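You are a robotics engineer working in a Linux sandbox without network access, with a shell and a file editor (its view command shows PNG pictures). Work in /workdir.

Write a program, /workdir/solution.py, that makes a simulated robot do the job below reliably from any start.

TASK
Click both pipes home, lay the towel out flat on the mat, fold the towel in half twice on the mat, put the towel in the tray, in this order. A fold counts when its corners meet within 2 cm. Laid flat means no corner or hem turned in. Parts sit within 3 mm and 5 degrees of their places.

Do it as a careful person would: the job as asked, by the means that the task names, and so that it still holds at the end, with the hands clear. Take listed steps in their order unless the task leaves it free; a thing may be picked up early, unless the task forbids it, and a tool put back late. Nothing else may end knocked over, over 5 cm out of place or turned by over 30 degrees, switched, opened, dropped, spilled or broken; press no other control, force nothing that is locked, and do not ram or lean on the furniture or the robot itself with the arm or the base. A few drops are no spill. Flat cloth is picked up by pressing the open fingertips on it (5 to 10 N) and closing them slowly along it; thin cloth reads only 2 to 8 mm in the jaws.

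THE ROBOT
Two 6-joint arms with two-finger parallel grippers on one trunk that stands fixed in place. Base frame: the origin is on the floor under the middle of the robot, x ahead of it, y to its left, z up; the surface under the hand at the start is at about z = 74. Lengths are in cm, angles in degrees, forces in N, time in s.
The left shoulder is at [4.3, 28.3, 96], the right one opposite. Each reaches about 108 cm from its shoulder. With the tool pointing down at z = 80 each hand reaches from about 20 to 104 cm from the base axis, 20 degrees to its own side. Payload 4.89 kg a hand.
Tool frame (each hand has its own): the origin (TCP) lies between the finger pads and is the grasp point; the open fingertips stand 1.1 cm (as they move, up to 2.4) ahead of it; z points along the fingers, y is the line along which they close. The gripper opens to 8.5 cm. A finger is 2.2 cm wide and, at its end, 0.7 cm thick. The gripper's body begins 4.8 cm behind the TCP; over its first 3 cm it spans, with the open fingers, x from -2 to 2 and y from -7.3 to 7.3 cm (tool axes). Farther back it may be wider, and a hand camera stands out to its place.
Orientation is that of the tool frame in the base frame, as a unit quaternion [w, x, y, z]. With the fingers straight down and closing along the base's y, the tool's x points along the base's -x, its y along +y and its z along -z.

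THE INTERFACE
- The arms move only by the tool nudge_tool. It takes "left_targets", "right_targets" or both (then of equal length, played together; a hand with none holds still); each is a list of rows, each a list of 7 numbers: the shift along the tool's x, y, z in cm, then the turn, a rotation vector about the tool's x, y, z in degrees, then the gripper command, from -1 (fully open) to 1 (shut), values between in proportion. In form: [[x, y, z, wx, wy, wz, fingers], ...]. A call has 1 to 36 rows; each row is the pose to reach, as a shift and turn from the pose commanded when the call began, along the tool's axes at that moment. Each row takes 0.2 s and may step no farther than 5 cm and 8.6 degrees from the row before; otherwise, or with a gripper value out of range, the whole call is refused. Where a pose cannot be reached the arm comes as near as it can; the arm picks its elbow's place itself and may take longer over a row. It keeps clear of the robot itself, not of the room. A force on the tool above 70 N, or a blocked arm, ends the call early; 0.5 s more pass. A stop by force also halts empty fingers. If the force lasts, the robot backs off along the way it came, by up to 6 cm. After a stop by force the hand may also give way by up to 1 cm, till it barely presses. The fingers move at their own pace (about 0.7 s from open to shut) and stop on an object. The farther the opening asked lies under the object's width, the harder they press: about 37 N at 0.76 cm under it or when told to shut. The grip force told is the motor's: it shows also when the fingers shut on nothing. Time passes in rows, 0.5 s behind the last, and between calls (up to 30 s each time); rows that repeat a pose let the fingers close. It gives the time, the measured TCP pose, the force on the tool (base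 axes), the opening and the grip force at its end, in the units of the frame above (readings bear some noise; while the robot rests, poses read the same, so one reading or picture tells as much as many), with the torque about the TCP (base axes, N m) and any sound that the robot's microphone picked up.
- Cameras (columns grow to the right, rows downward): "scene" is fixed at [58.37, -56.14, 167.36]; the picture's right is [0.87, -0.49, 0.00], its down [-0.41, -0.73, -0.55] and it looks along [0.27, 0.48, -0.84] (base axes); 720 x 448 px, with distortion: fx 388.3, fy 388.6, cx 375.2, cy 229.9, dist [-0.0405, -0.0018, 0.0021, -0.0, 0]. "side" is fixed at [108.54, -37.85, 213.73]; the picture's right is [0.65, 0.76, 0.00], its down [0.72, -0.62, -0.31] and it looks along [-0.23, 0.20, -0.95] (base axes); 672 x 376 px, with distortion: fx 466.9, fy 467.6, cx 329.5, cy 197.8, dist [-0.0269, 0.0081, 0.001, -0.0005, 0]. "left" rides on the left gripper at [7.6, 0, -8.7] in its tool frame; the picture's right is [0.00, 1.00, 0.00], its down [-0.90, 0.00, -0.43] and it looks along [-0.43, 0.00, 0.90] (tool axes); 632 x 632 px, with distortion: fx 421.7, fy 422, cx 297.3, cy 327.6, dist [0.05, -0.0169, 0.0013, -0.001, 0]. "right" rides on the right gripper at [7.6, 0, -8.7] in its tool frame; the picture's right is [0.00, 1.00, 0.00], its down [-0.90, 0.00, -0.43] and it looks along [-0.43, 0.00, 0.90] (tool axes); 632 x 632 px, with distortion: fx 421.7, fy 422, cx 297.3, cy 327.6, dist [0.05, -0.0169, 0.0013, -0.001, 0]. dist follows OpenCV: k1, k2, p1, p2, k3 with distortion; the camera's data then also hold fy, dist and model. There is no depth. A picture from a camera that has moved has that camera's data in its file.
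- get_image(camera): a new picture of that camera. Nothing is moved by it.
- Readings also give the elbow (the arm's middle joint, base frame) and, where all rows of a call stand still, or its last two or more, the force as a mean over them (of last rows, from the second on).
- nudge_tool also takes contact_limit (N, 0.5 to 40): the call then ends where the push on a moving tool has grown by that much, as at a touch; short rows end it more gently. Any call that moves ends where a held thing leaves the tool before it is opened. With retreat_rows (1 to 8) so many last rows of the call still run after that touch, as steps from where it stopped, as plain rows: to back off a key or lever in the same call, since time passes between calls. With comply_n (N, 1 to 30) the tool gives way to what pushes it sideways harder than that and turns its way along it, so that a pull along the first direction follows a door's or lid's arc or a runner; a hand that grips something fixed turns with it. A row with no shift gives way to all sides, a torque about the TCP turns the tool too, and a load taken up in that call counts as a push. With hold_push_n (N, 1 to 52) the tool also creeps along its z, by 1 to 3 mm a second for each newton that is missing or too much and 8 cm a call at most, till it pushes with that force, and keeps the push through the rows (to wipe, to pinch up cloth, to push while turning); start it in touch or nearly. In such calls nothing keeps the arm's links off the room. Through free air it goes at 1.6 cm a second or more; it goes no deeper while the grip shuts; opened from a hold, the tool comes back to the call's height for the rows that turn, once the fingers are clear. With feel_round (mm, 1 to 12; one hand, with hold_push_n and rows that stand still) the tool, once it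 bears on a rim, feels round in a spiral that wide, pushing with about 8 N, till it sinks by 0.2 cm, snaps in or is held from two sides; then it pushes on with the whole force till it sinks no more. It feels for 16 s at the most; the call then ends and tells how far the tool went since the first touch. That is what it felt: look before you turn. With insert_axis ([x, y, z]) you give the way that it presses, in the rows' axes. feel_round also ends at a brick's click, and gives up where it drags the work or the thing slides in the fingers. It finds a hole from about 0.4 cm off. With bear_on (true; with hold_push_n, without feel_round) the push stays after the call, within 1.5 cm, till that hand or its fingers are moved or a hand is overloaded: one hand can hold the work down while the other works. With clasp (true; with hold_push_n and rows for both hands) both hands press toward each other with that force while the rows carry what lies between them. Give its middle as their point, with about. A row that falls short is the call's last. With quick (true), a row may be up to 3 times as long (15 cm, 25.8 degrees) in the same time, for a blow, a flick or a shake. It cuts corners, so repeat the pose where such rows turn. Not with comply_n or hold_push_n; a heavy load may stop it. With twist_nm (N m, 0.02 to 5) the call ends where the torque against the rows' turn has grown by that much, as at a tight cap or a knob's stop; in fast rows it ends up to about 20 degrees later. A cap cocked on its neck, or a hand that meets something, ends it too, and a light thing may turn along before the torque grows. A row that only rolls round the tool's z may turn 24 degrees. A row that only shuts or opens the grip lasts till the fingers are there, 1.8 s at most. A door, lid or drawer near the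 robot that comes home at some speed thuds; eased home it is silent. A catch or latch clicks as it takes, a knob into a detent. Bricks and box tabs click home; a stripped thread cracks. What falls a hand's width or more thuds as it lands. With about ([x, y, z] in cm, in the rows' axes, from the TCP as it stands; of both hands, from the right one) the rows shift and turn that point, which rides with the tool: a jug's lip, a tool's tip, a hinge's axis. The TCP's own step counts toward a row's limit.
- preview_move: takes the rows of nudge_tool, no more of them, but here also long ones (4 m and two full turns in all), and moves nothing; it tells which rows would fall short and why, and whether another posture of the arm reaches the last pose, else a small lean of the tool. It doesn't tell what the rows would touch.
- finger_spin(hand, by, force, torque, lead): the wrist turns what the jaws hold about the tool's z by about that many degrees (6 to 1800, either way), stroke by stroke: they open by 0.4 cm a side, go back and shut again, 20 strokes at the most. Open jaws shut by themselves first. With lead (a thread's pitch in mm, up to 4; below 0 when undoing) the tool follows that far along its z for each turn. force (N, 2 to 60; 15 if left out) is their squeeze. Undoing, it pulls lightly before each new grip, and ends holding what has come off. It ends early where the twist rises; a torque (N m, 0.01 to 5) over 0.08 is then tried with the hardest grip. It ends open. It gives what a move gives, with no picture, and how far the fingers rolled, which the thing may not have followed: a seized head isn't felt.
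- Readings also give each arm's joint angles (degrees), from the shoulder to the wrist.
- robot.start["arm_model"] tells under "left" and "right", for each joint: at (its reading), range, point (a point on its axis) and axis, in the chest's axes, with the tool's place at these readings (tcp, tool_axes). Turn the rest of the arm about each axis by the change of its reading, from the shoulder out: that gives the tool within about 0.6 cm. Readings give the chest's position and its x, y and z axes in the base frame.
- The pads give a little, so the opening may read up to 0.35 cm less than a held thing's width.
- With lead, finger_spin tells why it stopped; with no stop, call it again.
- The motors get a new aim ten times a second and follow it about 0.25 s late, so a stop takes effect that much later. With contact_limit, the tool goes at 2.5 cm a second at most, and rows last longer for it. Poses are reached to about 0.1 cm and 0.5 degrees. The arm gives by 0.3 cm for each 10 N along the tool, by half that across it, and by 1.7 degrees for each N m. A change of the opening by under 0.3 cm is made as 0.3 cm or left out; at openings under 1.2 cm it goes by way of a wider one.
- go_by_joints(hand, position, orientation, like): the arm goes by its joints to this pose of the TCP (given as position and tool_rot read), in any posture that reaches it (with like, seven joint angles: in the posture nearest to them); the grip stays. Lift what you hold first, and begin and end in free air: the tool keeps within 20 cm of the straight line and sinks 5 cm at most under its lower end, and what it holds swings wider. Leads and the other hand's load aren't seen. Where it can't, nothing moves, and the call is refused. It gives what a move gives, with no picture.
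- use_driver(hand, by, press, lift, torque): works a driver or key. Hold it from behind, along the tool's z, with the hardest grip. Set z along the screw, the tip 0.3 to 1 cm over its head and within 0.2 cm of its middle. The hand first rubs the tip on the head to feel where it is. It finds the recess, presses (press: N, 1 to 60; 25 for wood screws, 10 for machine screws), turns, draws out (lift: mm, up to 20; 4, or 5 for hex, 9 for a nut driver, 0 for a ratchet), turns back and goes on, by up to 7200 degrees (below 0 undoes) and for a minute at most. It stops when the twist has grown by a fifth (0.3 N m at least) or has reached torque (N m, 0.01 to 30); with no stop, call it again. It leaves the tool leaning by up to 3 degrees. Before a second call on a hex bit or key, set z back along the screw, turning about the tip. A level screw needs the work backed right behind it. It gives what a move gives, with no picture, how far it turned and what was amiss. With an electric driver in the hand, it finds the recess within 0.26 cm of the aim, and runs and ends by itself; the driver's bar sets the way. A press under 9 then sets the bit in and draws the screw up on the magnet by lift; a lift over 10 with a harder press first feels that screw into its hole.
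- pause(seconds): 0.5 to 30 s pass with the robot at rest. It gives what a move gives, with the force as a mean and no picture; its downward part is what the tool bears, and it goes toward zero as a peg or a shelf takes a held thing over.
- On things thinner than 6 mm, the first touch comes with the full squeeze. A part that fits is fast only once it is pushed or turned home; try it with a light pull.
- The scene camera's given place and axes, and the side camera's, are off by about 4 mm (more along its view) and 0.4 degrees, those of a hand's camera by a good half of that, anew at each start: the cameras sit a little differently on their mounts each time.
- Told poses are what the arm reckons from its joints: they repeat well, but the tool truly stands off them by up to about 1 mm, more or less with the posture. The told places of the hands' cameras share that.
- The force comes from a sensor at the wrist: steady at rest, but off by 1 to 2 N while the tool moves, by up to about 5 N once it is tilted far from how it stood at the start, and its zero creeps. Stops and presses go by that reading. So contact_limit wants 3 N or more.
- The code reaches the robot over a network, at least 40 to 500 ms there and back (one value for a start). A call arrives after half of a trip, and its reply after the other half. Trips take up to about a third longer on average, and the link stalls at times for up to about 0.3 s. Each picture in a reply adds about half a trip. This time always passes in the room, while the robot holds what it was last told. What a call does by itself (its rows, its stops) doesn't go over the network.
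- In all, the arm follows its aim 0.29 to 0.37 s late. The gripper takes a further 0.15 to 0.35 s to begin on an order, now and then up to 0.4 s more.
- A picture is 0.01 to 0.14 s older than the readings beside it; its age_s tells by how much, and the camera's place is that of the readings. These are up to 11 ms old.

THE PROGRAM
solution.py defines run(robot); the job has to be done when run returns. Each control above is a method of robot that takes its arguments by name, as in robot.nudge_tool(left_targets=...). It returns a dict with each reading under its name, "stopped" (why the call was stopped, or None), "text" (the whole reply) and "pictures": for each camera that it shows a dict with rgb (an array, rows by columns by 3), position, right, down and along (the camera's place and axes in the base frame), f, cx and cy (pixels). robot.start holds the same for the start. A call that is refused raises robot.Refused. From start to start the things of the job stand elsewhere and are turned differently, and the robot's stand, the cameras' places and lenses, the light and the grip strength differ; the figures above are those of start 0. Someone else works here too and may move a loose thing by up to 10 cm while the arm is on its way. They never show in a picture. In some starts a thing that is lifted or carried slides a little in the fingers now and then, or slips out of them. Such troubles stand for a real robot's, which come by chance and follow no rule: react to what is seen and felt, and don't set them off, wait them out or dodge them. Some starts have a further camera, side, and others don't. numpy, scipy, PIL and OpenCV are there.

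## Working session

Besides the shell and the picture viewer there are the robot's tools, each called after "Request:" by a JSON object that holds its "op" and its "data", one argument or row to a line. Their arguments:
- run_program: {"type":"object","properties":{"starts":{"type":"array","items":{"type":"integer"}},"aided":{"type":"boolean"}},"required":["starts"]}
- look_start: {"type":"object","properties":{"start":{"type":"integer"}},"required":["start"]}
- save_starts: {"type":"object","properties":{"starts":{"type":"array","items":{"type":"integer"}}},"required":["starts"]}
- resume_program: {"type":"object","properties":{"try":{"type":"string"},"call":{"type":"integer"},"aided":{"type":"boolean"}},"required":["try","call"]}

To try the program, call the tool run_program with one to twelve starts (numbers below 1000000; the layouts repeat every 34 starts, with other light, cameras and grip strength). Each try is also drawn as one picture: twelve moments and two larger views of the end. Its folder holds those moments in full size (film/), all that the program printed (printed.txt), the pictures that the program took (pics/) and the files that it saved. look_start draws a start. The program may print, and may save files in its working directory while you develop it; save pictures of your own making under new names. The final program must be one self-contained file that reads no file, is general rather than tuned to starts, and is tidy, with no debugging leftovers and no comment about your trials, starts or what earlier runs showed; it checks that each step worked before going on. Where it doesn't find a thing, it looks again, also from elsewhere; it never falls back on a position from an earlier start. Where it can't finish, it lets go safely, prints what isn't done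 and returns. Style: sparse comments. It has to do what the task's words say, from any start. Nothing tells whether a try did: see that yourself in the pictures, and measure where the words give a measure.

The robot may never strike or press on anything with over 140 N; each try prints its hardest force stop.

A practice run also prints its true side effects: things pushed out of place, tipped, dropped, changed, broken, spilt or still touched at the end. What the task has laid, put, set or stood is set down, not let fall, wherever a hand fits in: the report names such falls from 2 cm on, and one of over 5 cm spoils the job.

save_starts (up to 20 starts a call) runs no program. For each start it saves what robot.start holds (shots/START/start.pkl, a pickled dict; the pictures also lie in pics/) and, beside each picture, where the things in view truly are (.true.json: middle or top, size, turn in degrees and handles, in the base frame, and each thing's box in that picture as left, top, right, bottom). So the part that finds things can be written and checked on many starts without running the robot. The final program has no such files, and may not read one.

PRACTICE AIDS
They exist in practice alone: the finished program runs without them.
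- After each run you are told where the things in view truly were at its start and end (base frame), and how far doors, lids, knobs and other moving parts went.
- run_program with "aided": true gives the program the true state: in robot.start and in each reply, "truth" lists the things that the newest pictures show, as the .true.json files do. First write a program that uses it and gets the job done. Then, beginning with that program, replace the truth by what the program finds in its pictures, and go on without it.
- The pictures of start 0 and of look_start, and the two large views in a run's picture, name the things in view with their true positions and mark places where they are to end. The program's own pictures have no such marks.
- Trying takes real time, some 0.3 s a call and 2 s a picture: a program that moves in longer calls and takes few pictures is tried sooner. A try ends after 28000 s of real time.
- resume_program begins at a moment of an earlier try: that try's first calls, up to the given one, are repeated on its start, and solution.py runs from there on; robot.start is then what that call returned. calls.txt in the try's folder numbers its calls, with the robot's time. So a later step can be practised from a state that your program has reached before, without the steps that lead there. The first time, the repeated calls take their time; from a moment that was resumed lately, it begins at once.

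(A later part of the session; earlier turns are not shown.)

View /workdir/dev/m.png

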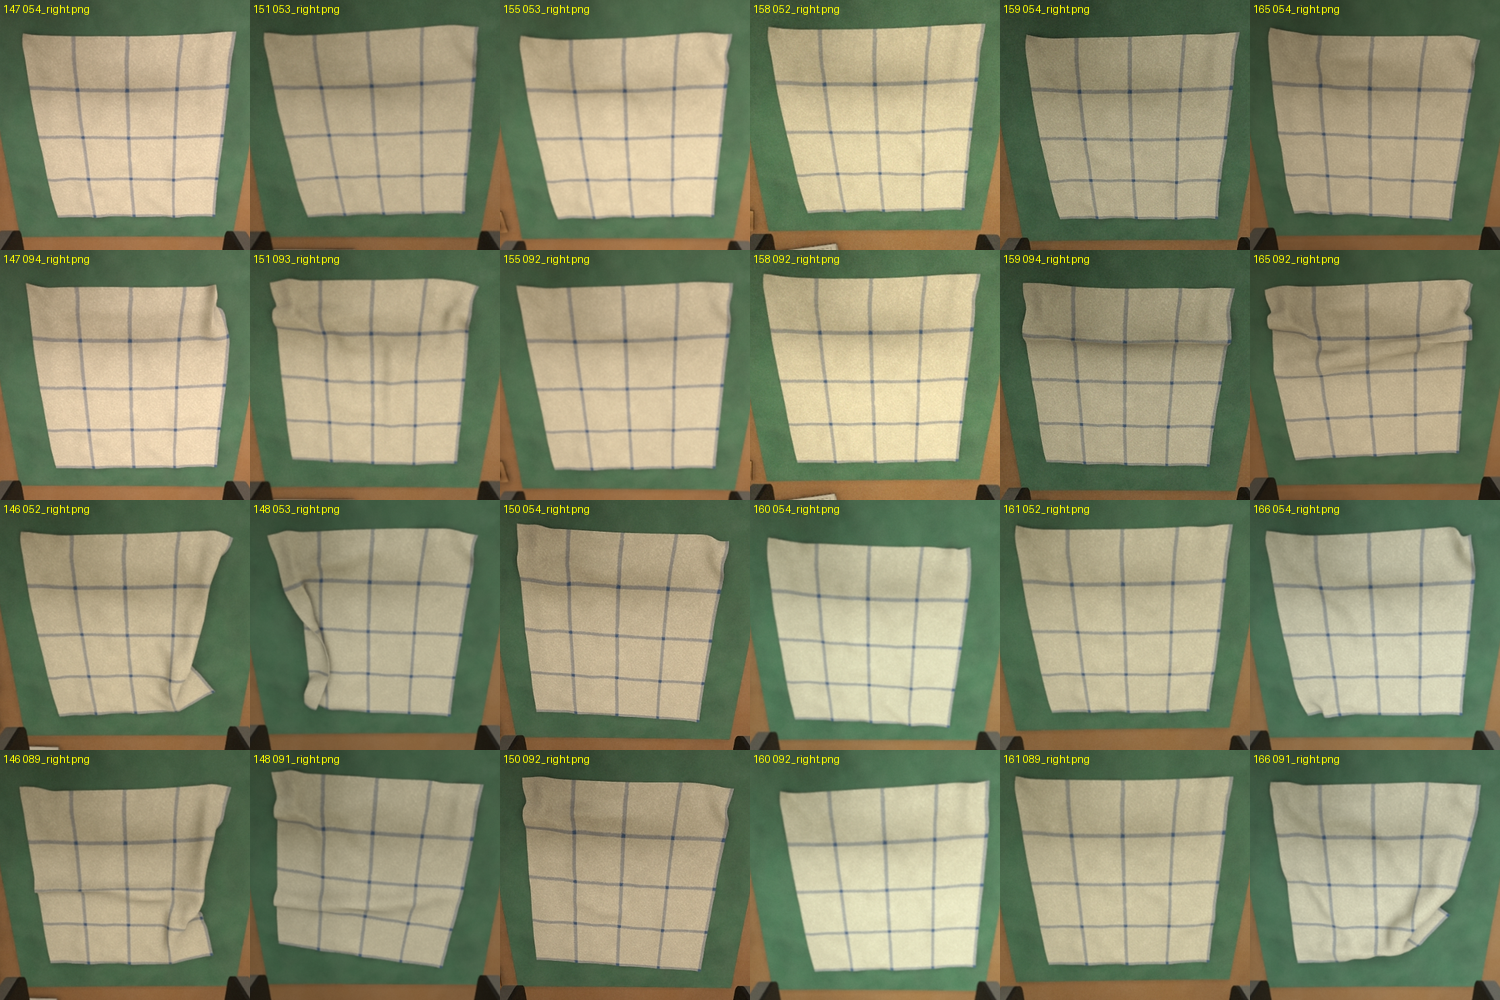

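```bash
cd /workdir && wc -l src/*.py && cat src/e_towel.py
```

```text
  212 src/a_motion.py
  250 src/b_vision.py
  150 src/c_pipes.py
  186 src/d_shape.py
  605 src/e_towel.py
   21 src/f_main.py
 1424 total


# ---------------------------------------------------------------- towel

HEAP, FLAT, STRIP, SQUARE, STOWED = range(5)


def pair(middle, z, angle, span, pitch=(0, 0), lean=0., gap=0.):
    """Two hands on a line square to `angle`, closing along `angle`, their fingers pointing `lean` degrees that way."""
    poses = {}
    for hand, inward in zip(HANDS, pitch):
        tip = at_height(middle + SIDE[hand] * heading(angle + 90) * span / 2, z)
        poses[hand] = Pose.down(tip, angle - 90 * SIDE[hand], inward, gap).but(lean=lean * heading(angle))
    return poses


def reachable(poses):
    return {hand: in_reach(hand, pose) for hand, pose in poses.items()}


class Folder(Worker):
    CORNER_GAP, FROM_HEM, FROM_SIDE = 2.7, 1.7, 2.45
    COURSE = ((19, 32, 35), (13, 26, 30), (-5, 8.7, 25), (-10, 2.2, 25), (-11.5, 1.1, 25))
    PIN = 1
    INSET, RADIUS = 2.2, 12.0
    EMPTY_HANDED = ((0, 0), (0, 12), (0, -12), (10, 0), (-10, 0))
    PAST_TOWEL = ((9, -14), (9, -22), (9, -6), (2, -14), (14, -14))

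    def __init__(self, arms, eyes):
        super().__init__(arms, eyes)
        self.mat = self.brink = self.shape = self.basin = None
        self.stage, self.overhangs, self.released = HEAP, np.array([2.35, 1.9, 2.7]), np.zeros(2)
        self.tried = []

    # ---- looking

    def look_over(self, place, height=108, z=MAT + .2):
        arms = self.arms
        hand = 'left' if self.mat is None or place[1] > 12 else 'right'
        if self.eyes.dazzled(hand) and abs(place[1]) < 15:
            hand = OTHER[hand]
        arms.lift_clear(84)
        arms.move({hand: in_reach(hand, Pose.down(at_height(place - (4.5, 0), height))), OTHER[hand]: PARK[OTHER[hand]]}, rest=2)
        view = self.eyes.look(hand)
        if view and self.mat is None:
            self.mat = find_mat(view)
        return view and find_towel(view, z, self.basin, self.brink)

    def sight_brink(self):
        """Finds the table's front edge."""
        for offset in (0, -10, 10):
            if self.brink is None:
                pose = Pose.down(at_height(self.mat + (11 - MAT_SIZE / 2, offset), 100))
                self.arms.move({'left': PARK['left'], 'right': pose}, rest=2)
                self.brink = find_brink(self.eyes.look('right'), self.mat)
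        print('# brink', self.brink)
        if self.brink is None:
            raise GiveUp('the edge of the table is not in sight')

    def survey(self):
        """Finds the mat and the towel's outline; tells whether both are in sight."""
        first = np.array([79., 0.]) if self.mat is None else self.mat
        for offset in ((0, 0), (0, 30), (0, -25), (-12, 15), (10, 15), (0, 50)):
            shape = self.look_over(first + offset)
            for _ in range(2):
                if shape and not (shape.whole and length(shape.middle - shape.view.hand.tip[:2]) < 14):
                    shape = self.look_over(shape.middle + (2, 0), 104, MAT)
            if shape and self.mat is not None:
                self.shape = shape
                return True
        return False

    def measure(self, long, short, slack):
        """The towel's corners if it lies as a rectangle of this size, else None."""
        quad = self.shape.quad()
        sides, strays = sides_of(quad), self.shape.strays(quad)
        print('measure', np.round(quad, 1).tolist(), 'sides', np.round(sides, 1), 'diag', round(length(quad[0] - quad[2]), 1),
              round(length(quad[1] - quad[3]), 1), 'strays', np.round(strays, 1), 'area', round(self.shape.area))
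        wanted = np.array([long, short] * 2 if sides[0] > sides[1] else [short, long] * 2)
        return quad if np.abs(sides - wanted).max() < slack and max(strays) < slack else None

    def ready(self, long, short, slack):
        """The same, if it also lies on the mat with its long side ahead."""
        quad = self.measure(long, short, slack)
        if quad is None or np.abs(quad - self.mat).max() > MAT_SIZE / 2 - .5:
            return None
        ahead = quad[2] - quad[1]
        return quad if abs(length(ahead) - long) < slack and abs(angle_of(ahead)) < 30 else None

    # ---- handling cloth

    def holds(self, hands=HANDS):
        return all(self.arms.width(hand) > .08 for hand in hands)

    def press(self, poses, newtons, **options):
        """Sets the fingertips down and presses; tells whether they got there."""
        arms = self.arms
        arms.move(each(poses, shift=(0, 0, 5)), each(poses, shift=(0, 0, 1.8)), rest=0)
        if any(length(arms.pose[hand].tip - pose.raised(1.8).tip) > 2 for hand, pose in poses.items()):
            return False
        for _ in range(2):
            arms.move(each(poses, shift=(0, 0, -1)), step=.5, rest=0, contact_limit=4)
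            if all(arms.pose[hand].tip[2] < pose.tip[2] + 1 for hand, pose in poses.items()):
                break
        arms.push(poses, newtons, **options)
        return True

    def pinch(self, poses, newtons, way=np.zeros(2), tilt=0., lift=1.6 * UP):
        """Presses the open fingertips on the cloth and shuts them. With `way`, the finger on that side stays put
        and pins the cloth, while the hand tilts so that the other one sweeps every layer up from the mat."""
        arms = self.arms
        if not self.press(poses, newtons):
            return False
        gap = max(pose.gap for pose in poses.values())
        steps = [(g, gap - max(g, .6)) for g in [*np.arange(gap - .35, 1.25, -.35), 0, 0, 0, 0]]
        rows = {hand: [arms.pose[hand].but(gap=g, shift=at_height(shut / 2 * way, 0), lean=tilt * shut / (gap - .6) * way)
                       for g, shut in steps] for hand in poses}
        arms.play(rows, hold_push_n=newtons, insert_axis=arms.downward(poses))
        lifted = arms.move({hand: arms.pose[hand].but(shift=lift, gap=0) for hand in poses}, step=.9)
        for hand in poses:
            arms.adopt(hand)
        arms.show('pinched')
        return lifted and self.holds(poses)

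    def let_go(self, gap, hands=HANDS):
        """Opens the jaws and draws the fingers out along their length."""
        arms = self.arms
        arms.move({hand: arms.pose[hand].but(gap=gap) for hand in hands}, rest=1)
        arms.move(reachable({hand: arms.pose[hand].but(shift=-4.5 * arms.pose[hand].along) for hand in hands}), step=2.5, rest=0)

    def carry(self, *way, **options):
        arms, way, hand = self.arms, [reachable(poses) for poses in way], min(way[0])
        if not arms.move(*way, **options) and self.holds(way[0]):
            reached = np.argmin([length(poses[hand].tip - arms.pose[hand].tip) for poses in way])
            arms.move(*way[reached:], **options)
        arms.show('carried')
        return self.holds(way[0])

    def drag_down(self, start, travel, angle, span, pitch, leg, floor, lean):
        """Lowers the hanging cloth so that its hem touches first and is drawn out flat behind the hands."""
        course = ((0, leg + .3, 25), (.43, leg - 1.3, 25), (.67, .62 * leg, 28), (.86, 3.6, .85 * lean), (1, 1.4, lean))
        return self.carry(*[pair(start - share * travel * heading(angle), floor + rise, angle, span, pitch, slant)
                            for share, rise, slant in course], step=2.2)

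    def draw_across(self, hand):
        """Lifts the towel by one hand till it hangs free and draws it out across the mat."""
        arms, way = self.arms, np.array([0., SIDE[hand]])
        arms.lift_clear(84)
        arms.move({hand: in_reach(hand, arms.pose[hand].but(tip=at_height(arms.pose[hand].tip[:2], 104))),
                   OTHER[hand]: PARK[OTHER[hand]]}, step=3, rest=0)
        start = self.mat + (-1, 5) - 17 * way
        course = ((6, 41, 0), (0, 41, 0), (0, 37, 5), (14, 24, 15), (28, 10, 25), (36, 3.5, 25), (38, 1.8, 15))
        self.carry(*[{hand: Pose.down(at_height(start + ahead * way, MAT + rise), gap=0).but(lean=-lean * way)}
                     for ahead, rise, lean in course], step=3)
        self.released = arms.pose[hand].tip[:2]
        self.let_go(5, [hand])

    def put_down(self):
        """Lays down whatever the hands still hold of the towel."""
        arms = self.arms
        shut = [hand for hand in HANDS if arms.pose[hand].gap == 0]
        holding = [hand for hand in shut if self.holds([hand])]
        if empty := [hand for hand in shut if hand not in holding]:
            self.let_go(3, empty)
        if len(holding) == 1 and arms.pose[holding[0]].tip[2] > MAT + 6:
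            self.draw_across(holding[0])
        elif holding:
            low = {hand: arms.pose[hand].but(tip=at_height(arms.pose[hand].tip[:2], MAT + 1.5)) for hand in holding}
            arms.move(reachable(low), step=2, contact_limit=8)
            self.let_go(3, holding)

    # ---- laying out

    def corner_pose(self, hand, corner):
        hem, side = corner.edge[hand], corner.edge[OTHER[hand]]
        tip = at_height(corner.at + self.FROM_HEM * side + self.FROM_SIDE * hem, TABLE + .2)
        yaw = angle_of(corner.inward(hand))
        options = [Pose.down(tip, yaw, pitch, self.CORNER_GAP) for pitch in range(22, 42, 3)]
        usable = [p for p in options if spare_reach(hand, p.raised(6)) > 1.5 and abs(yaw) < 115]
        return usable[0] if usable else None

    def sight_corner(self, hand, corner):
        """Hovers over the corner and finds it again from close by."""
        for _ in range(3):
            pose = self.corner_pose(hand, corner)
            if pose is None:
                return None
            side = corner.inward(hand)
            hover = in_reach(hand, pose.but(shift=at_height(4 * side, 9), gap=WIDE, lean=-12 * side))
            self.arms.go(hand, hover)
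            shape = find_towel(self.eyes.look(hand), TABLE + .3, self.basin, self.brink)
            alike = [c for c in (shape.corners() if shape else []) if c.edge[hand] @ corner.edge[hand] > .6]
            seen = min(alike, key=lambda c: length(c.at - corner.at), default=None)
            print(' corner', hand, corner.at.round(1), seen and (seen.at.round(1), round(angle_of(seen.edge[OTHER[hand]])), seen.run))
            if seen is None or length(seen.at - corner.at) > 5:
                return corner if shape and nearest(shape.points, corner.at, 1.5) is not None else None
            moved, corner = length(seen.at - corner.at), seen
            if moved < 1.5:
                break
        return corner

    def take_corner(self, hand, corner):
        for _ in range(2):
            corner = corner and self.sight_corner(hand, corner)
            pose = corner and self.corner_pose(hand, corner)
            if not pose:
                return False
            if self.pinch({hand: pose}, 7, self.PIN * corner.edge[hand]):
                return True
        return False

    def open_pleat(self, hand, corner):
        """Holds the corner down while the other hand draws the hem tight."""
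        arms, other = self.arms, OTHER[hand]
        hem, side = corner.edge[hand], corner.edge[other]
        spot = corner.at + 1.3 * side + hem
        held = arms.pose[other]
        out = lambda distance: in_reach(other, held.but(tip=at_height(spot + distance * hem, TABLE + 4)))
        if not self.press({hand: in_reach(hand, Pose.down(at_height(spot, TABLE + .1), angle_of(side), 0, 0))}, 7, bear_on=True):
            return
        arms.go(other, held.raised(2.5), out(TOWEL - 9.5), step=2, rest=0)
        arms.go(other, out(TOWEL - 2), step=.5, rest=0, contact_limit=3)
        arms.show('taut')
        arms.go(other, arms.pose[other].but(shift=at_height(-2 * hem, -1.5)), rest=0)
        arms.go(hand, arms.pose[hand].raised(3), step=1.5, rest=0)

    def hang(self, x, z, pitch, span):
        return {hand: Pose.down((self.mat[0] + x, self.mat[1] + SIDE[hand] * span / 2, z), 0, pitch, 0) for hand in HANDS}

    def shake(self):
        here = dict(self.arms.pose)
        self.arms.play({hand: [pose.but(shift=(x, 0, 0)) for x in (-7, 7, -7, 7, -7, 0, 0)] for hand, pose in here.items()}, quick=True)
        self.arms.move(here, rows=12)

    def spread(self, corners, shaken):
        """Takes the towel by two neighbouring corners and draws it out on the mat."""
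        arms = self.arms
        first, second = sorted(HANDS, key=lambda hand: -min(corners[hand].run[hand], 7) - .3 * corners[hand].at[0])
        arms.move({second: PARK[second], first: arms.pose[first].but(tip=at_height(
            corners[first].at + (-6, 12 * SIDE[first]), 94))}, rest=0)
        if not self.take_corner(first, corners[first]):
            return False
        corner = corners[second]
        if corner.run[second] < 5.5:
            corner = self.sight_corner(second, corner)
            if corner:
                self.open_pleat(second, corner)
        if not self.take_corner(second, corner):
            return False
        top = MAT + TOWEL + 5.5
        span = TOWEL - 2 * self.FROM_SIDE - self.CORNER_GAP - 2
        if self.held_span() < span:
            slack = (span - self.held_span()) / 2 * unit(arms.pose['left'].tip - arms.pose['right'].tip)
            if not arms.move({h: arms.pose[h].but(shift=SIDE[h] * slack + 2 * UP) for h in HANDS}, step=.5, contact_limit=8):
                return False
        if not self.carry(each(arms.pose, shift=(0, -2, 13)), self.hang(1, top, 30, span), step=3):
            return False
        arms.move(reachable(self.hang(1, top, 30, span + 7)), step=.25, rest=0, contact_limit=3)
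        span = self.held_span() - .8
        print('span', round(span, 1))
        if shaken and self.carry(self.hang(1, top, 30, span)):
            self.shake()
        if not (self.carry(self.hang(19, top - .5, 35, span), self.hang(19, MAT + self.COURSE[0][1], 35, span), step=3, rest=3)
                and self.carry(*[self.hang(x, MAT + rise, pitch, span) for x, rise, pitch in self.COURSE[1:]], step=2.5, rest=0)):
            return False
        arms.move(self.hang(-12, MAT + .2, 25, span - .6), step=.5, rest=0, contact_limit=3)
        arms.push(HANDS, 5)
        rows = {hand: [arms.pose[hand].but(gap=gap, shift=(0, SIDE[hand] * gap * .55, 0))
                       for gap in (1.3, 1.3, 1.65, 2, 2.35, 2.7, 3.05, 3.4)] for hand in HANDS}
        arms.play(rows, hold_push_n=5, insert_axis=arms.downward(HANDS))
        arms.move(each(arms.pose, shift=(0, 0, 2)), step=.7, rest=0)
        return True

    def stretch(self, quad, index):
        """Presses two opposite corners and draws them apart till the diagonal has its length."""
        ends = dict(zip(HANDS, sorted(quad[[index, index + 2]], key=lambda c: -c[1])))
        way = unit(ends['left'] - ends['right'])
        pull = float(np.clip((TOWEL * 2 ** .5 + .9 - length(ends['left'] - ends['right'])) / 2, .5, 1.6))
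        poses = reachable({hand: Pose.down(at_height(end - SIDE[hand] * 1.7 * way, MAT + .1), wrap(angle_of(way) + 90, 180), 0, 0)
                           for hand, end in ends.items()})
< truncated lines 289-347 >
...'].at) - 90) / 15, p) for rank, p in self.shape.neighbours()
                  if all(self.corner_pose(hand, p[hand]) for hand in HANDS)]
        if self.shape.area > .8 * TOWEL ** 2:
            ranked = [(np.inf, self.shape.near_corners())]
        rank, corners = max(ranked, key=lambda item: item[0], default=(0, None))
        tips = self.shape.tips()
        across = tips[0][0] - tips[1][0]
        print('# lay out', len(self.tried), 'rank', np.round(rank), 'area', round(self.shape.area), 'across', across.round())
        if rank > 18 and self.tried[-4:] != ['spread'] * 4:
            self.tried.append('spread')
            self.spread(corners, len(self.tried) > 1)
        elif across[1] > 33 and self.shape.area < .55 * TOWEL ** 2 and self.tried[-1:] != ['triangle']:
            self.tried.append('triangle')
            self.lay_triangle(tips)
        else:
            self.tried.append('pull')
            self.pull_out(*max(tips, key=lambda tip: length(tip[0] - self.released)))

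    # ---- folding

    def lies_as(self, quad):
        """Whether the outline near the right hand is still where it was."""
        view, near = self.eyes.look('right'), self.arms.pose['right'].tip[:2]
        border = [(a + share * (b - a), left_of(unit(b - a))) for a, b in zip(quad, np.roll(quad, -1, 0))
                  for share in np.linspace(.1, .9, 17)]
        wrong = [view.sample(view.shows[colour], [at_height(point + depth * inward, MAT) for point, inward in border
                                                 if length(point - near) < 12] or [at_height(near, MAT)])
                 for colour, depth in (('mat', 1), ('white', -1.2))]
        print('lies_as', [(int(np.nansum(w)), int(np.isfinite(w).sum())) for w in wrong])
        return np.nansum(wrong) <= .1 * np.isfinite(wrong).sum()

    def approach(self, quad, poses):
        wide = {hand: pose.but(shift=at_height(4 * unit(pose.tip[:2] - poses[OTHER[hand]].tip[:2]), 13)) for hand, pose in poses.items()}
        self.arms.move(reachable(wide), reachable(each(poses, shift=(0, 0, 6))))
        return self.lies_as(quad)

    def held_span(self):
        return length(self.arms.pose['left'].tip - self.arms.pose['right'].tip)

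    def fold_once(self, quad):
        """Pinches the middle line, lifts it till both halves hang and lays them down as a strip that points ahead."""
        left, right = (quad[0] + quad[3]) / 2, (quad[1] + quad[2]) / 2
        middle, angle, gap = (left + right) / 2, angle_of(left - right) - 90.5, 4
        poses = pair(middle, MAT + .1, angle, length(left - right) - 4, gap=gap)
        if not (self.approach(quad, poses) and self.pinch(poses, 7)):
            return
        span, leg = self.held_span(), (TOWEL - gap) / 2
        start = self.mat + (-1.7, -16.5)
        turning = [pair(middle + share * (start - middle), MAT + leg + 3, angle - share * (90 + angle), span, lean=28 * share)
                   for share in np.linspace(0, 1, 5)]
        if self.carry(*turning, step=2.2, rest=2) and self.drag_down(start, 20, -90, span, (0, 0), leg, MAT, 42):
            self.let_go(1.5)

    def slide(self, spot, way, goal):
        """Presses on the strip and slides it, turning `way` square to the table's edge."""
        arms = self.arms
        if not self.press({'right': Pose.down(at_height(spot, MAT + .2), angle_of(way), 0, 6)}, 4):
            return
        slid = Pose.down(at_height(goal, arms.pose['right'].tip[2]), angle_of(self.brink[1]), 0, 6)
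        arms.go('right', slid, step=.7, hold_push_n=4, insert_axis=arms.downward(['right']))
        arms.go('right', arms.pose['right'].raised(2), step=1, rest=0)

    def slide_to_brink(self, quad):
        """Slides the strip till its near end stands out over the table's front edge."""
        self.sight_brink()
        (brink, inward), way = self.brink, left_of(unit(quad[1] - quad[0]))
        spot = quad[:2].mean(0) + 9 * way
        self.arms.go('right', Pose.down(at_height(spot, MAT + 10), angle_of(way), 0, 6))
        if self.lies_as(quad):
            self.slide(spot, way, spot + (9 - self.overhangs[0] - (spot - brink) @ inward) * inward)

    def overhanging(self):
        """The corners of the strip if it lies ready at the table's edge, else None."""
        quad, (brink, inward) = self.measure(TOWEL - self.overhangs[0] - BRINK_MARGIN, TOWEL / 2, 1.3), self.brink
        return None if quad is None or np.abs((quad[:2] - brink) @ inward).max() > BRINK_MARGIN + .6 else quad

    def take_end(self, middle, span):
        """Lifts the drooping end with the lower fingers, shuts on both layers and turns the hands upright."""
        arms, inward = self.arms, self.brink[1]

        def lower_finger(ahead, rise, gap, lean=68):
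            ahead, rise = np.array([ahead, rise]) + gap / 2 * heading(lean)
            return pair(middle + ahead * inward, TABLE + rise, angle_of(inward), span, (22, 18), lean, gap)

        apart = pair(middle, 92, angle_of(inward), 36, (20, 20), 0, 5)
        arms.move(apart, lower_finger(-7, 6, 5, 45), lower_finger(-5, -2.9, 5), rest=0)
        arms.move(lower_finger(-.55, -2.9, 5), step=1, rest=0, contact_limit=5)
        arms.show('at brink')
        course = ((-.65, -1.4, 4), (-1.2, .1, 3), (-1, .9, 2.4), (-.3, .9, 2), (-.3, .9, 0))
        arms.move(*[lower_finger(*place) for place in course], rows=3, rest=3)
        arms.show('pinched')
        self.eyes.look('left')
        if self.holds():
            return self.carry(lower_finger(2.3, 4, 0, 50), lower_finger(7, 8, 0, 20), step=1.8, rest=0)
        arms.move(lower_finger(-.3, .9, 3), lower_finger(-5, .9, 3), lower_finger(-6, 12, 4, 30), apart)
        arms.move({'left': PARK['left'], 'right': Pose.down(at_height(middle + 7 * inward, MAT + 10), angle_of(inward), 0, 6)})
        self.slide(middle + 7 * inward, inward, middle + (7 + self.overhangs[0] - self.overhangs[1]) * inward)
        self.overhangs = np.roll(self.overhangs, -1)
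        return False

    def fold_again(self, quad):
        """Takes the overhanging end of the strip and lays it over onto the far end, again if it lands amiss."""
        (brink, inward), near, corner = self.brink, quad[:2].mean(0), quad[2]
        way, across = unit(quad[2:].mean(0) - near), unit(quad[3] - quad[2])
        span, radius = length(quad[0] - quad[1]) - 2 * self.INSET, self.RADIUS
        if not self.take_end(near - (near - brink) @ inward * inward, span):
            return

        def over(elevation, lean):
            ahead, rise = radius * heading(elevation) if elevation else (radius + .5, 2)
            middle = corner + (ahead - TOWEL / 2) * way + (self.INSET + .2 + span / 2) * across
            return pair(middle, MAT + rise, angle_of(across) - 90, span, (24, 14), lean)

        for tries_left in (1, 0):
            if not self.carry(over(83, 0), step=1.8):
                return
            corner = self.corner_near(self.eyes.look('right'), corner, way, across)
            if not self.carry(over(50, -6), over(29, -10), over(0, -12), step=1.5):
                return
            view = self.eyes.look('right')
            overshoot = self.overshoot(view, self.corner_near(view, corner, way, across), way, across)
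            print('# excess', round(overshoot, 2), 'radius', round(radius, 2), 'back', round(radius, 2))
            if abs(overshoot) < 1 or not tries_left:
                break
            self.carry(over(29, -10), over(50, -6), step=1.8, rest=0)
            radius -= float(np.clip(overshoot, -2, 2))
        self.unhand(way, 3)

    def corner_near(self, view, corner, way, across):
        corner = corner - way * self.edge_shift(view, corner, across, -way, np.arange(1.5, 5, .4))
        return corner + across * self.edge_shift(view, corner, -way, across, np.arange(.7, 2.3, .3))

    def overshoot(self, view, corner, way, across):
        """How far the flap reaches past the far corner, by the blue line that crosses its middle."""
        offsets, found = np.arange(-3.5, 3.5, .05), []
        for distance in np.arange(1.5, 5, .5):
            places = [at_height(corner + (offset - TOWEL / 4) * way + distance * across, MAT + 1.1) for offset in offsets]
            blueness = view.sample(view.tint[..., 1], places)
            blueness = gaussian_filter1d(np.nan_to_num(blueness - np.median(blueness[np.isfinite(blueness)])), 4)
            if blueness.max() > .05:
                found.append(offsets[blueness.argmax()] - .5)
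        print('# line', np.round(found, 1))
        return float(np.median(found)) if len(found) > 3 and np.std(found) < .6 else 0.

    def unhand(self, way, gap):
        """Opens the jaws toward `way`, so that the hem between them falls flat on that side."""
        arms = self.arms
        arms.move(each(arms.pose, gap=gap, shift=at_height((gap / 2 - .3) * way, 0)), rows=4, rest=2)
        arms.move(*[reachable(each(arms.pose, shift=at_height(ahead * way, rise))) for ahead, rise in ((.5, 2.5), (-2, 9))], step=1.5, rest=0)

    def edge_shift(self, view, corner, along, inward, distances):
        """How far an edge has moved inward, close to its corner."""
        depths, shifts = np.arange(-3.5, 3, .05), []
        for distance in distances:
            places = [at_height(corner + distance * along + depth * inward, MAT + .5) for depth in depths]
            cloth = view.sample(view.shows['white'] | view.shows['blue'], places)
            first = np.argmax(cloth == 1)
            if first > 3 and cloth[first - 3] == 0:
                shifts.append(depths[first])
        print('# shift', np.round(shifts, 1))
        return float(np.median(shifts)) if len(shifts) > 2 else 0.

    def top_offset(self, quad):
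        """How far the top layer's free corner lies from the outline's."""
        middle, angle, shown = self.shape.view.cross(quad.mean(0), MAT + .6)
        offset = middle + TOWEL / 4 * (heading(angle) - heading(angle + 90)) - quad[2]
        print('# top', offset.round(1), angle, round(shown, 2))
        return length(offset) if shown > .88 else 0 if self.shape.burnt > .3 else np.inf

    # ---- putting away

    def sight_basin(self, offsets):
        """Finds the tray's basin by its two pipes."""
        arms = self.arms
        for offset in offsets:
            pose = Pose.down(at_height(self.basin[0] + offset, 101), gap=arms.pose['right'].gap)
            arms.move({'left': PARK['left'], 'right': in_reach('right', pose)}, step=3, rest=2)
            view = self.eyes.look('right')
            basin = view.basin()
            print('# basin', basin and np.round([*basin[0], basin[1]], 1))
            if basin:
                self.basin = basin
                return view
        raise GiveUp('the tray is not in sight')

    def over_basin(self, across, rise, lean=0., gap=0., ahead=2.8):
        middle, angle = self.basin
        tip = at_height(middle + ahead * heading(angle) + across * heading(angle + 90), TRAY_FLOOR + rise)
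        return {'right': Pose.down(tip, angle, 0, gap).but(lean=lean * heading(angle + 90))}

    def tray_unmoved(self):
        middle, angle = self.basin
        pipe = middle + SOCKETS_TO_BASIN * heading(angle) - SOCKET_SPACING / 2 * heading(angle + 90)
        return nearest(self.eyes.look('right').pipes(), pipe, 1.2) is not None

    def stow(self, quad):
        """Takes the folded towel by its open side and lays it in the tray; tells whether it got there."""
        arms, over, depth, gap = self.arms, self.over_basin, 4.8, 5.5
        self.sight_basin(self.EMPTY_HANDED)
        ahead = unit(quad[2] - quad[1])
        way, leg = left_of(ahead), TOWEL / 2 - depth + .5
        grip = Pose.down(at_height(quad[1:3].mean(0) + 3 * ahead + (depth - gap / 2) * way, MAT + .1), angle_of(ahead), 0, gap).but(lean=4 * way)
        arms.go('right', in_reach('right', grip.raised(14)), in_reach('right', grip.raised(8)))
        if not (self.lies_as(quad) and self.pinch({'right': grip}, 12, way, 4, at_height(2 * way, 4))
                and self.carry({'right': arms.pose['right'].but(shift=at_height(5 * way, 15))}, step=2.2, rest=0)):
            return False
        for looks_left in (2, 1, 0):
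            if not self.carry(over(8, 19), over(8, leg + 7), step=2.5, rest=3):
                return False
            if not looks_left or self.tray_unmoved():
                break
            self.sight_basin(self.PAST_TOWEL)
        self.carry(over(8, leg + .5, 5), over(4.5, leg - 1, 15), over(1, .62 * leg, 20), over(-2.4, 3, 15), over(-3.3, 1.8, 10), step=1.5)
        arms.move(over(-3.3, 1.8, 10, 6), rest=3)
        arms.move(over(-3.8, 5, 10, 6), over(-3.8, 10, 5, 6), step=1.5, rest=0)
        self.smooth_down()
        return True

    def smooth_down(self):
        """Strokes the pinched side of the towel outward and presses its corners down."""
        arms, over = self.arms, self.over_basin
        arms.move(over(1, 7, ahead=4.6), over(1, 1.2, ahead=4.6), step=2, rest=0)
        arms.move(over(-6.5, 1.1, ahead=5), step=1.2, rest=0)
        arms.move(over(-6.5, 0, ahead=5), step=.4, rest=0, contact_limit=4)
        arms.move(over(-6.5, 7, ahead=5), step=2, rest=0)

    def lies_in_tray(self):
        view = self.sight_basin(self.EMPTY_HANDED)
        basin, angle = self.basin
        middle, _, shown = view.cross(basin, TRAY_FLOOR + .6)
        offset = np.abs([(middle - basin) @ heading(angle + side) for side in (0, 90)])
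        print('# in tray', offset.round(1), round(shown, 2))
        return self.eyes.dazzled('right') or (shown > .8 and offset.max() < 4)

    # ---- the steps in their order

    def advance(self):
        """Does the next step for the towel as it is seen to lie; starts over where a step has come undone."""
        if self.stage >= STRIP and (quad := self.ready(TOWEL / 2, TOWEL / 2, 2.2)) is not None and self.top_offset(quad) < 2.2:
            self.stage = SQUARE
            if self.stow(quad) and self.lies_in_tray():
                self.stage = STOWED
        elif self.stage >= FLAT and (quad := self.ready(TOWEL, TOWEL / 2, 1.6)) is not None:
            self.stage = STRIP
            self.slide_to_brink(quad)
        elif self.stage >= STRIP and self.brink and (quad := self.overhanging()) is not None:
            self.fold_again(quad)
        elif (quad := self.smooth()) is not None:
            self.stage = FLAT
            self.fold_once(quad)
        else:
            self.stage = HEAP
            self.lay_out()

    def run(self, basin):
        self.basin, unseen = basin, 0
        for _ in range(14):
            if self.survey():
                self.advance()
            elif self.stage == SQUARE and (unseen := unseen + 1) < 4:
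                self.pull_out(self.basin[0], heading(120 * unseen), TRAY_FLOOR + .2)
            else:
                raise GiveUp('the towel or the mat is not in sight')
            if self.stage == STOWED:
                return
            self.put_down()
        raise GiveUp('the towel does not come to lie as it should')
```

```bash
cd /workdir && cat src/f_main.py && cat dev/final.py
```

```text
# ---------------------------------------------------------------- the job

def run(robot):
    arms = Arms(robot)
    eyes = Eyes(robot, arms)
    fitter, folder = PipeFitter(arms, eyes), Folder(arms, eyes)
    basin = None
    try:
        arms.lift_clear(100)
        arms.go('left', PARK['left'], rest=0)
        basin = fitter.run()
        folder.run(basin)
    except (GiveUp, robot.Refused) as reason:
        steps = {'click both pipes home': basin is not None, 'lay the towel out flat': folder.stage >= FLAT,
                 'fold it twice': folder.stage >= SQUARE, 'put it in the tray': False}
        say(f'Stopped: {reason}. Not done: {", ".join(step for step, done in steps.items() if not done)}.')
        if basin is not None:
            folder.put_down()
    arms.lift_clear(95)
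import ast, glob, re
text = ''.join(open(f).read() for f in sorted(glob.glob('/workdir/src/[a-y]_*.py')))
lines = text.split('\n'); drop = set()
for node in ast.walk(ast.parse(text)):
    if isinstance(node, ast.Expr) and isinstance(node.value, ast.Call):
        name = ast.unparse(node.value.func)
        if name == 'print' or name.endswith('arms.show') or name == 'self.eyes.look':
            drop |= set(range(node.lineno - 1, node.end_lineno))
out = '\n'.join(l for i, l in enumerate(lines) if i not in drop)
out = re.sub(r'\bsay\(', 'print(', out)
compile(out, 'solution.py', 'exec')
open('/workdir/solution.py', 'w').write(out)
print(len(out.split('\n')), 'lines; longest', max(map(len, out.split('\n'))))
```

```bash
cd /workdir && sed -n 286,350p src/e_towel.py
```

```text
        self.arms.show('stretched')
        self.arms.move(each(self.arms.pose, shift=(0, 0, 2)), step=.7, rest=0)

    def smooth(self):
        """Squares up a towel that lies open; gives its corners once it is flat."""
        for tries_left in (2, 1, 0):
            quad = self.measure(TOWEL, TOWEL, 2.5)
            if quad is None:
                return None
            diagonals = [length(quad[i] - quad[i + 2]) for i in (0, 1)]
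            if not tries_left or (abs(diagonals[0] - diagonals[1]) < .7 and self.shape.strays(quad)[0] < .9):
                break
            self.stretch(quad, int(np.argmin(diagonals)))
            if not self.survey():
                return None
        return self.ready(TOWEL, TOWEL, 1.25)

    def take_tip(self, hand, tip, way, z=TABLE + .3):
        for twist in (45, -45):
            pose = in_reach(hand, Pose.down(at_height(tip + 3.4 * way, z), wrap(angle_of(way) + twist, 180), 0, 3))
            self.arms.go(hand, in_reach(hand, pose.raised(10)), rest=0)
            if self.pinch({hand: pose}, 7):
                return True
        return False

    def pull_out(self, tip, way, z=TABLE + .3):
        hand = 'left' if tip[1] > self.mat[1] else 'right'
        self.arms.move({hand: in_reach(hand, Pose.down(at_height(tip, 92))), OTHER[hand]: PARK[OTHER[hand]]}, rest=0)
        if self.take_tip(hand, tip, way, z):
            self.draw_across(hand)

    def lay_triangle(self, tips):
        """Takes two opposite corners and lays the towel down so that the other two point at the robot."""
        arms = self.arms
        arms.move(PARK, rest=0)
        if not all(self.take_tip(hand, *tip) for hand, tip in zip(HANDS, tips)):
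            return
        span = self.held_span()
        over = lambda x, rise, lean: pair(self.mat + (x, 0), MAT + rise, 0, span, (15, 15), lean)
        if not self.carry(each(arms.pose, shift=(0, 0, 10)), over(0, 26, 0), step=3):
            return
        span = 2 ** .5 * TOWEL - 1
        arms.move(over(0, 26, 0), step=.25, rest=0, contact_limit=3)
        span = self.held_span() - 1
        print('span', round(span, 1))
        self.carry(over(0, 26, 0))
        self.shake()
        self.carry(over(-16, 26, 0), over(-16, 22, 0), step=3, rest=3)
        self.carry(over(-10, 15, -10), over(2, 5, -15), over(6, 1.5, -15), step=2.2)
        self.let_go(4)

    def lay_out(self):
        """Spreads the towel if two neighbouring corners show, and else works them out of the heap."""
        ranked = [(rank - abs(angle_of(p['left'].at - p['right'].at) - 90) / 15, p) for rank, p in self.shape.neighbours()
                  if all(self.corner_pose(hand, p[hand]) for hand in HANDS)]
        if self.shape.area > .8 * TOWEL ** 2:
            ranked = [(np.inf, self.shape.near_corners())]
        rank, corners = max(ranked, key=lambda item: item[0], default=(0, None))
        tips = self.shape.tips()
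        across = tips[0][0] - tips[1][0]
        print('# lay out', len(self.tried), 'rank', np.round(rank), 'area', round(self.shape.area), 'across', across.round())
        if rank > 18 and self.tried[-4:] != ['spread'] * 4:
            self.tried.append('spread')
            self.spread(corners, len(self.tried) > 1)
        elif across[1] > 33 and self.shape.area < .55 * TOWEL ** 2 and self.tried[-1:] != ['triangle']:
```

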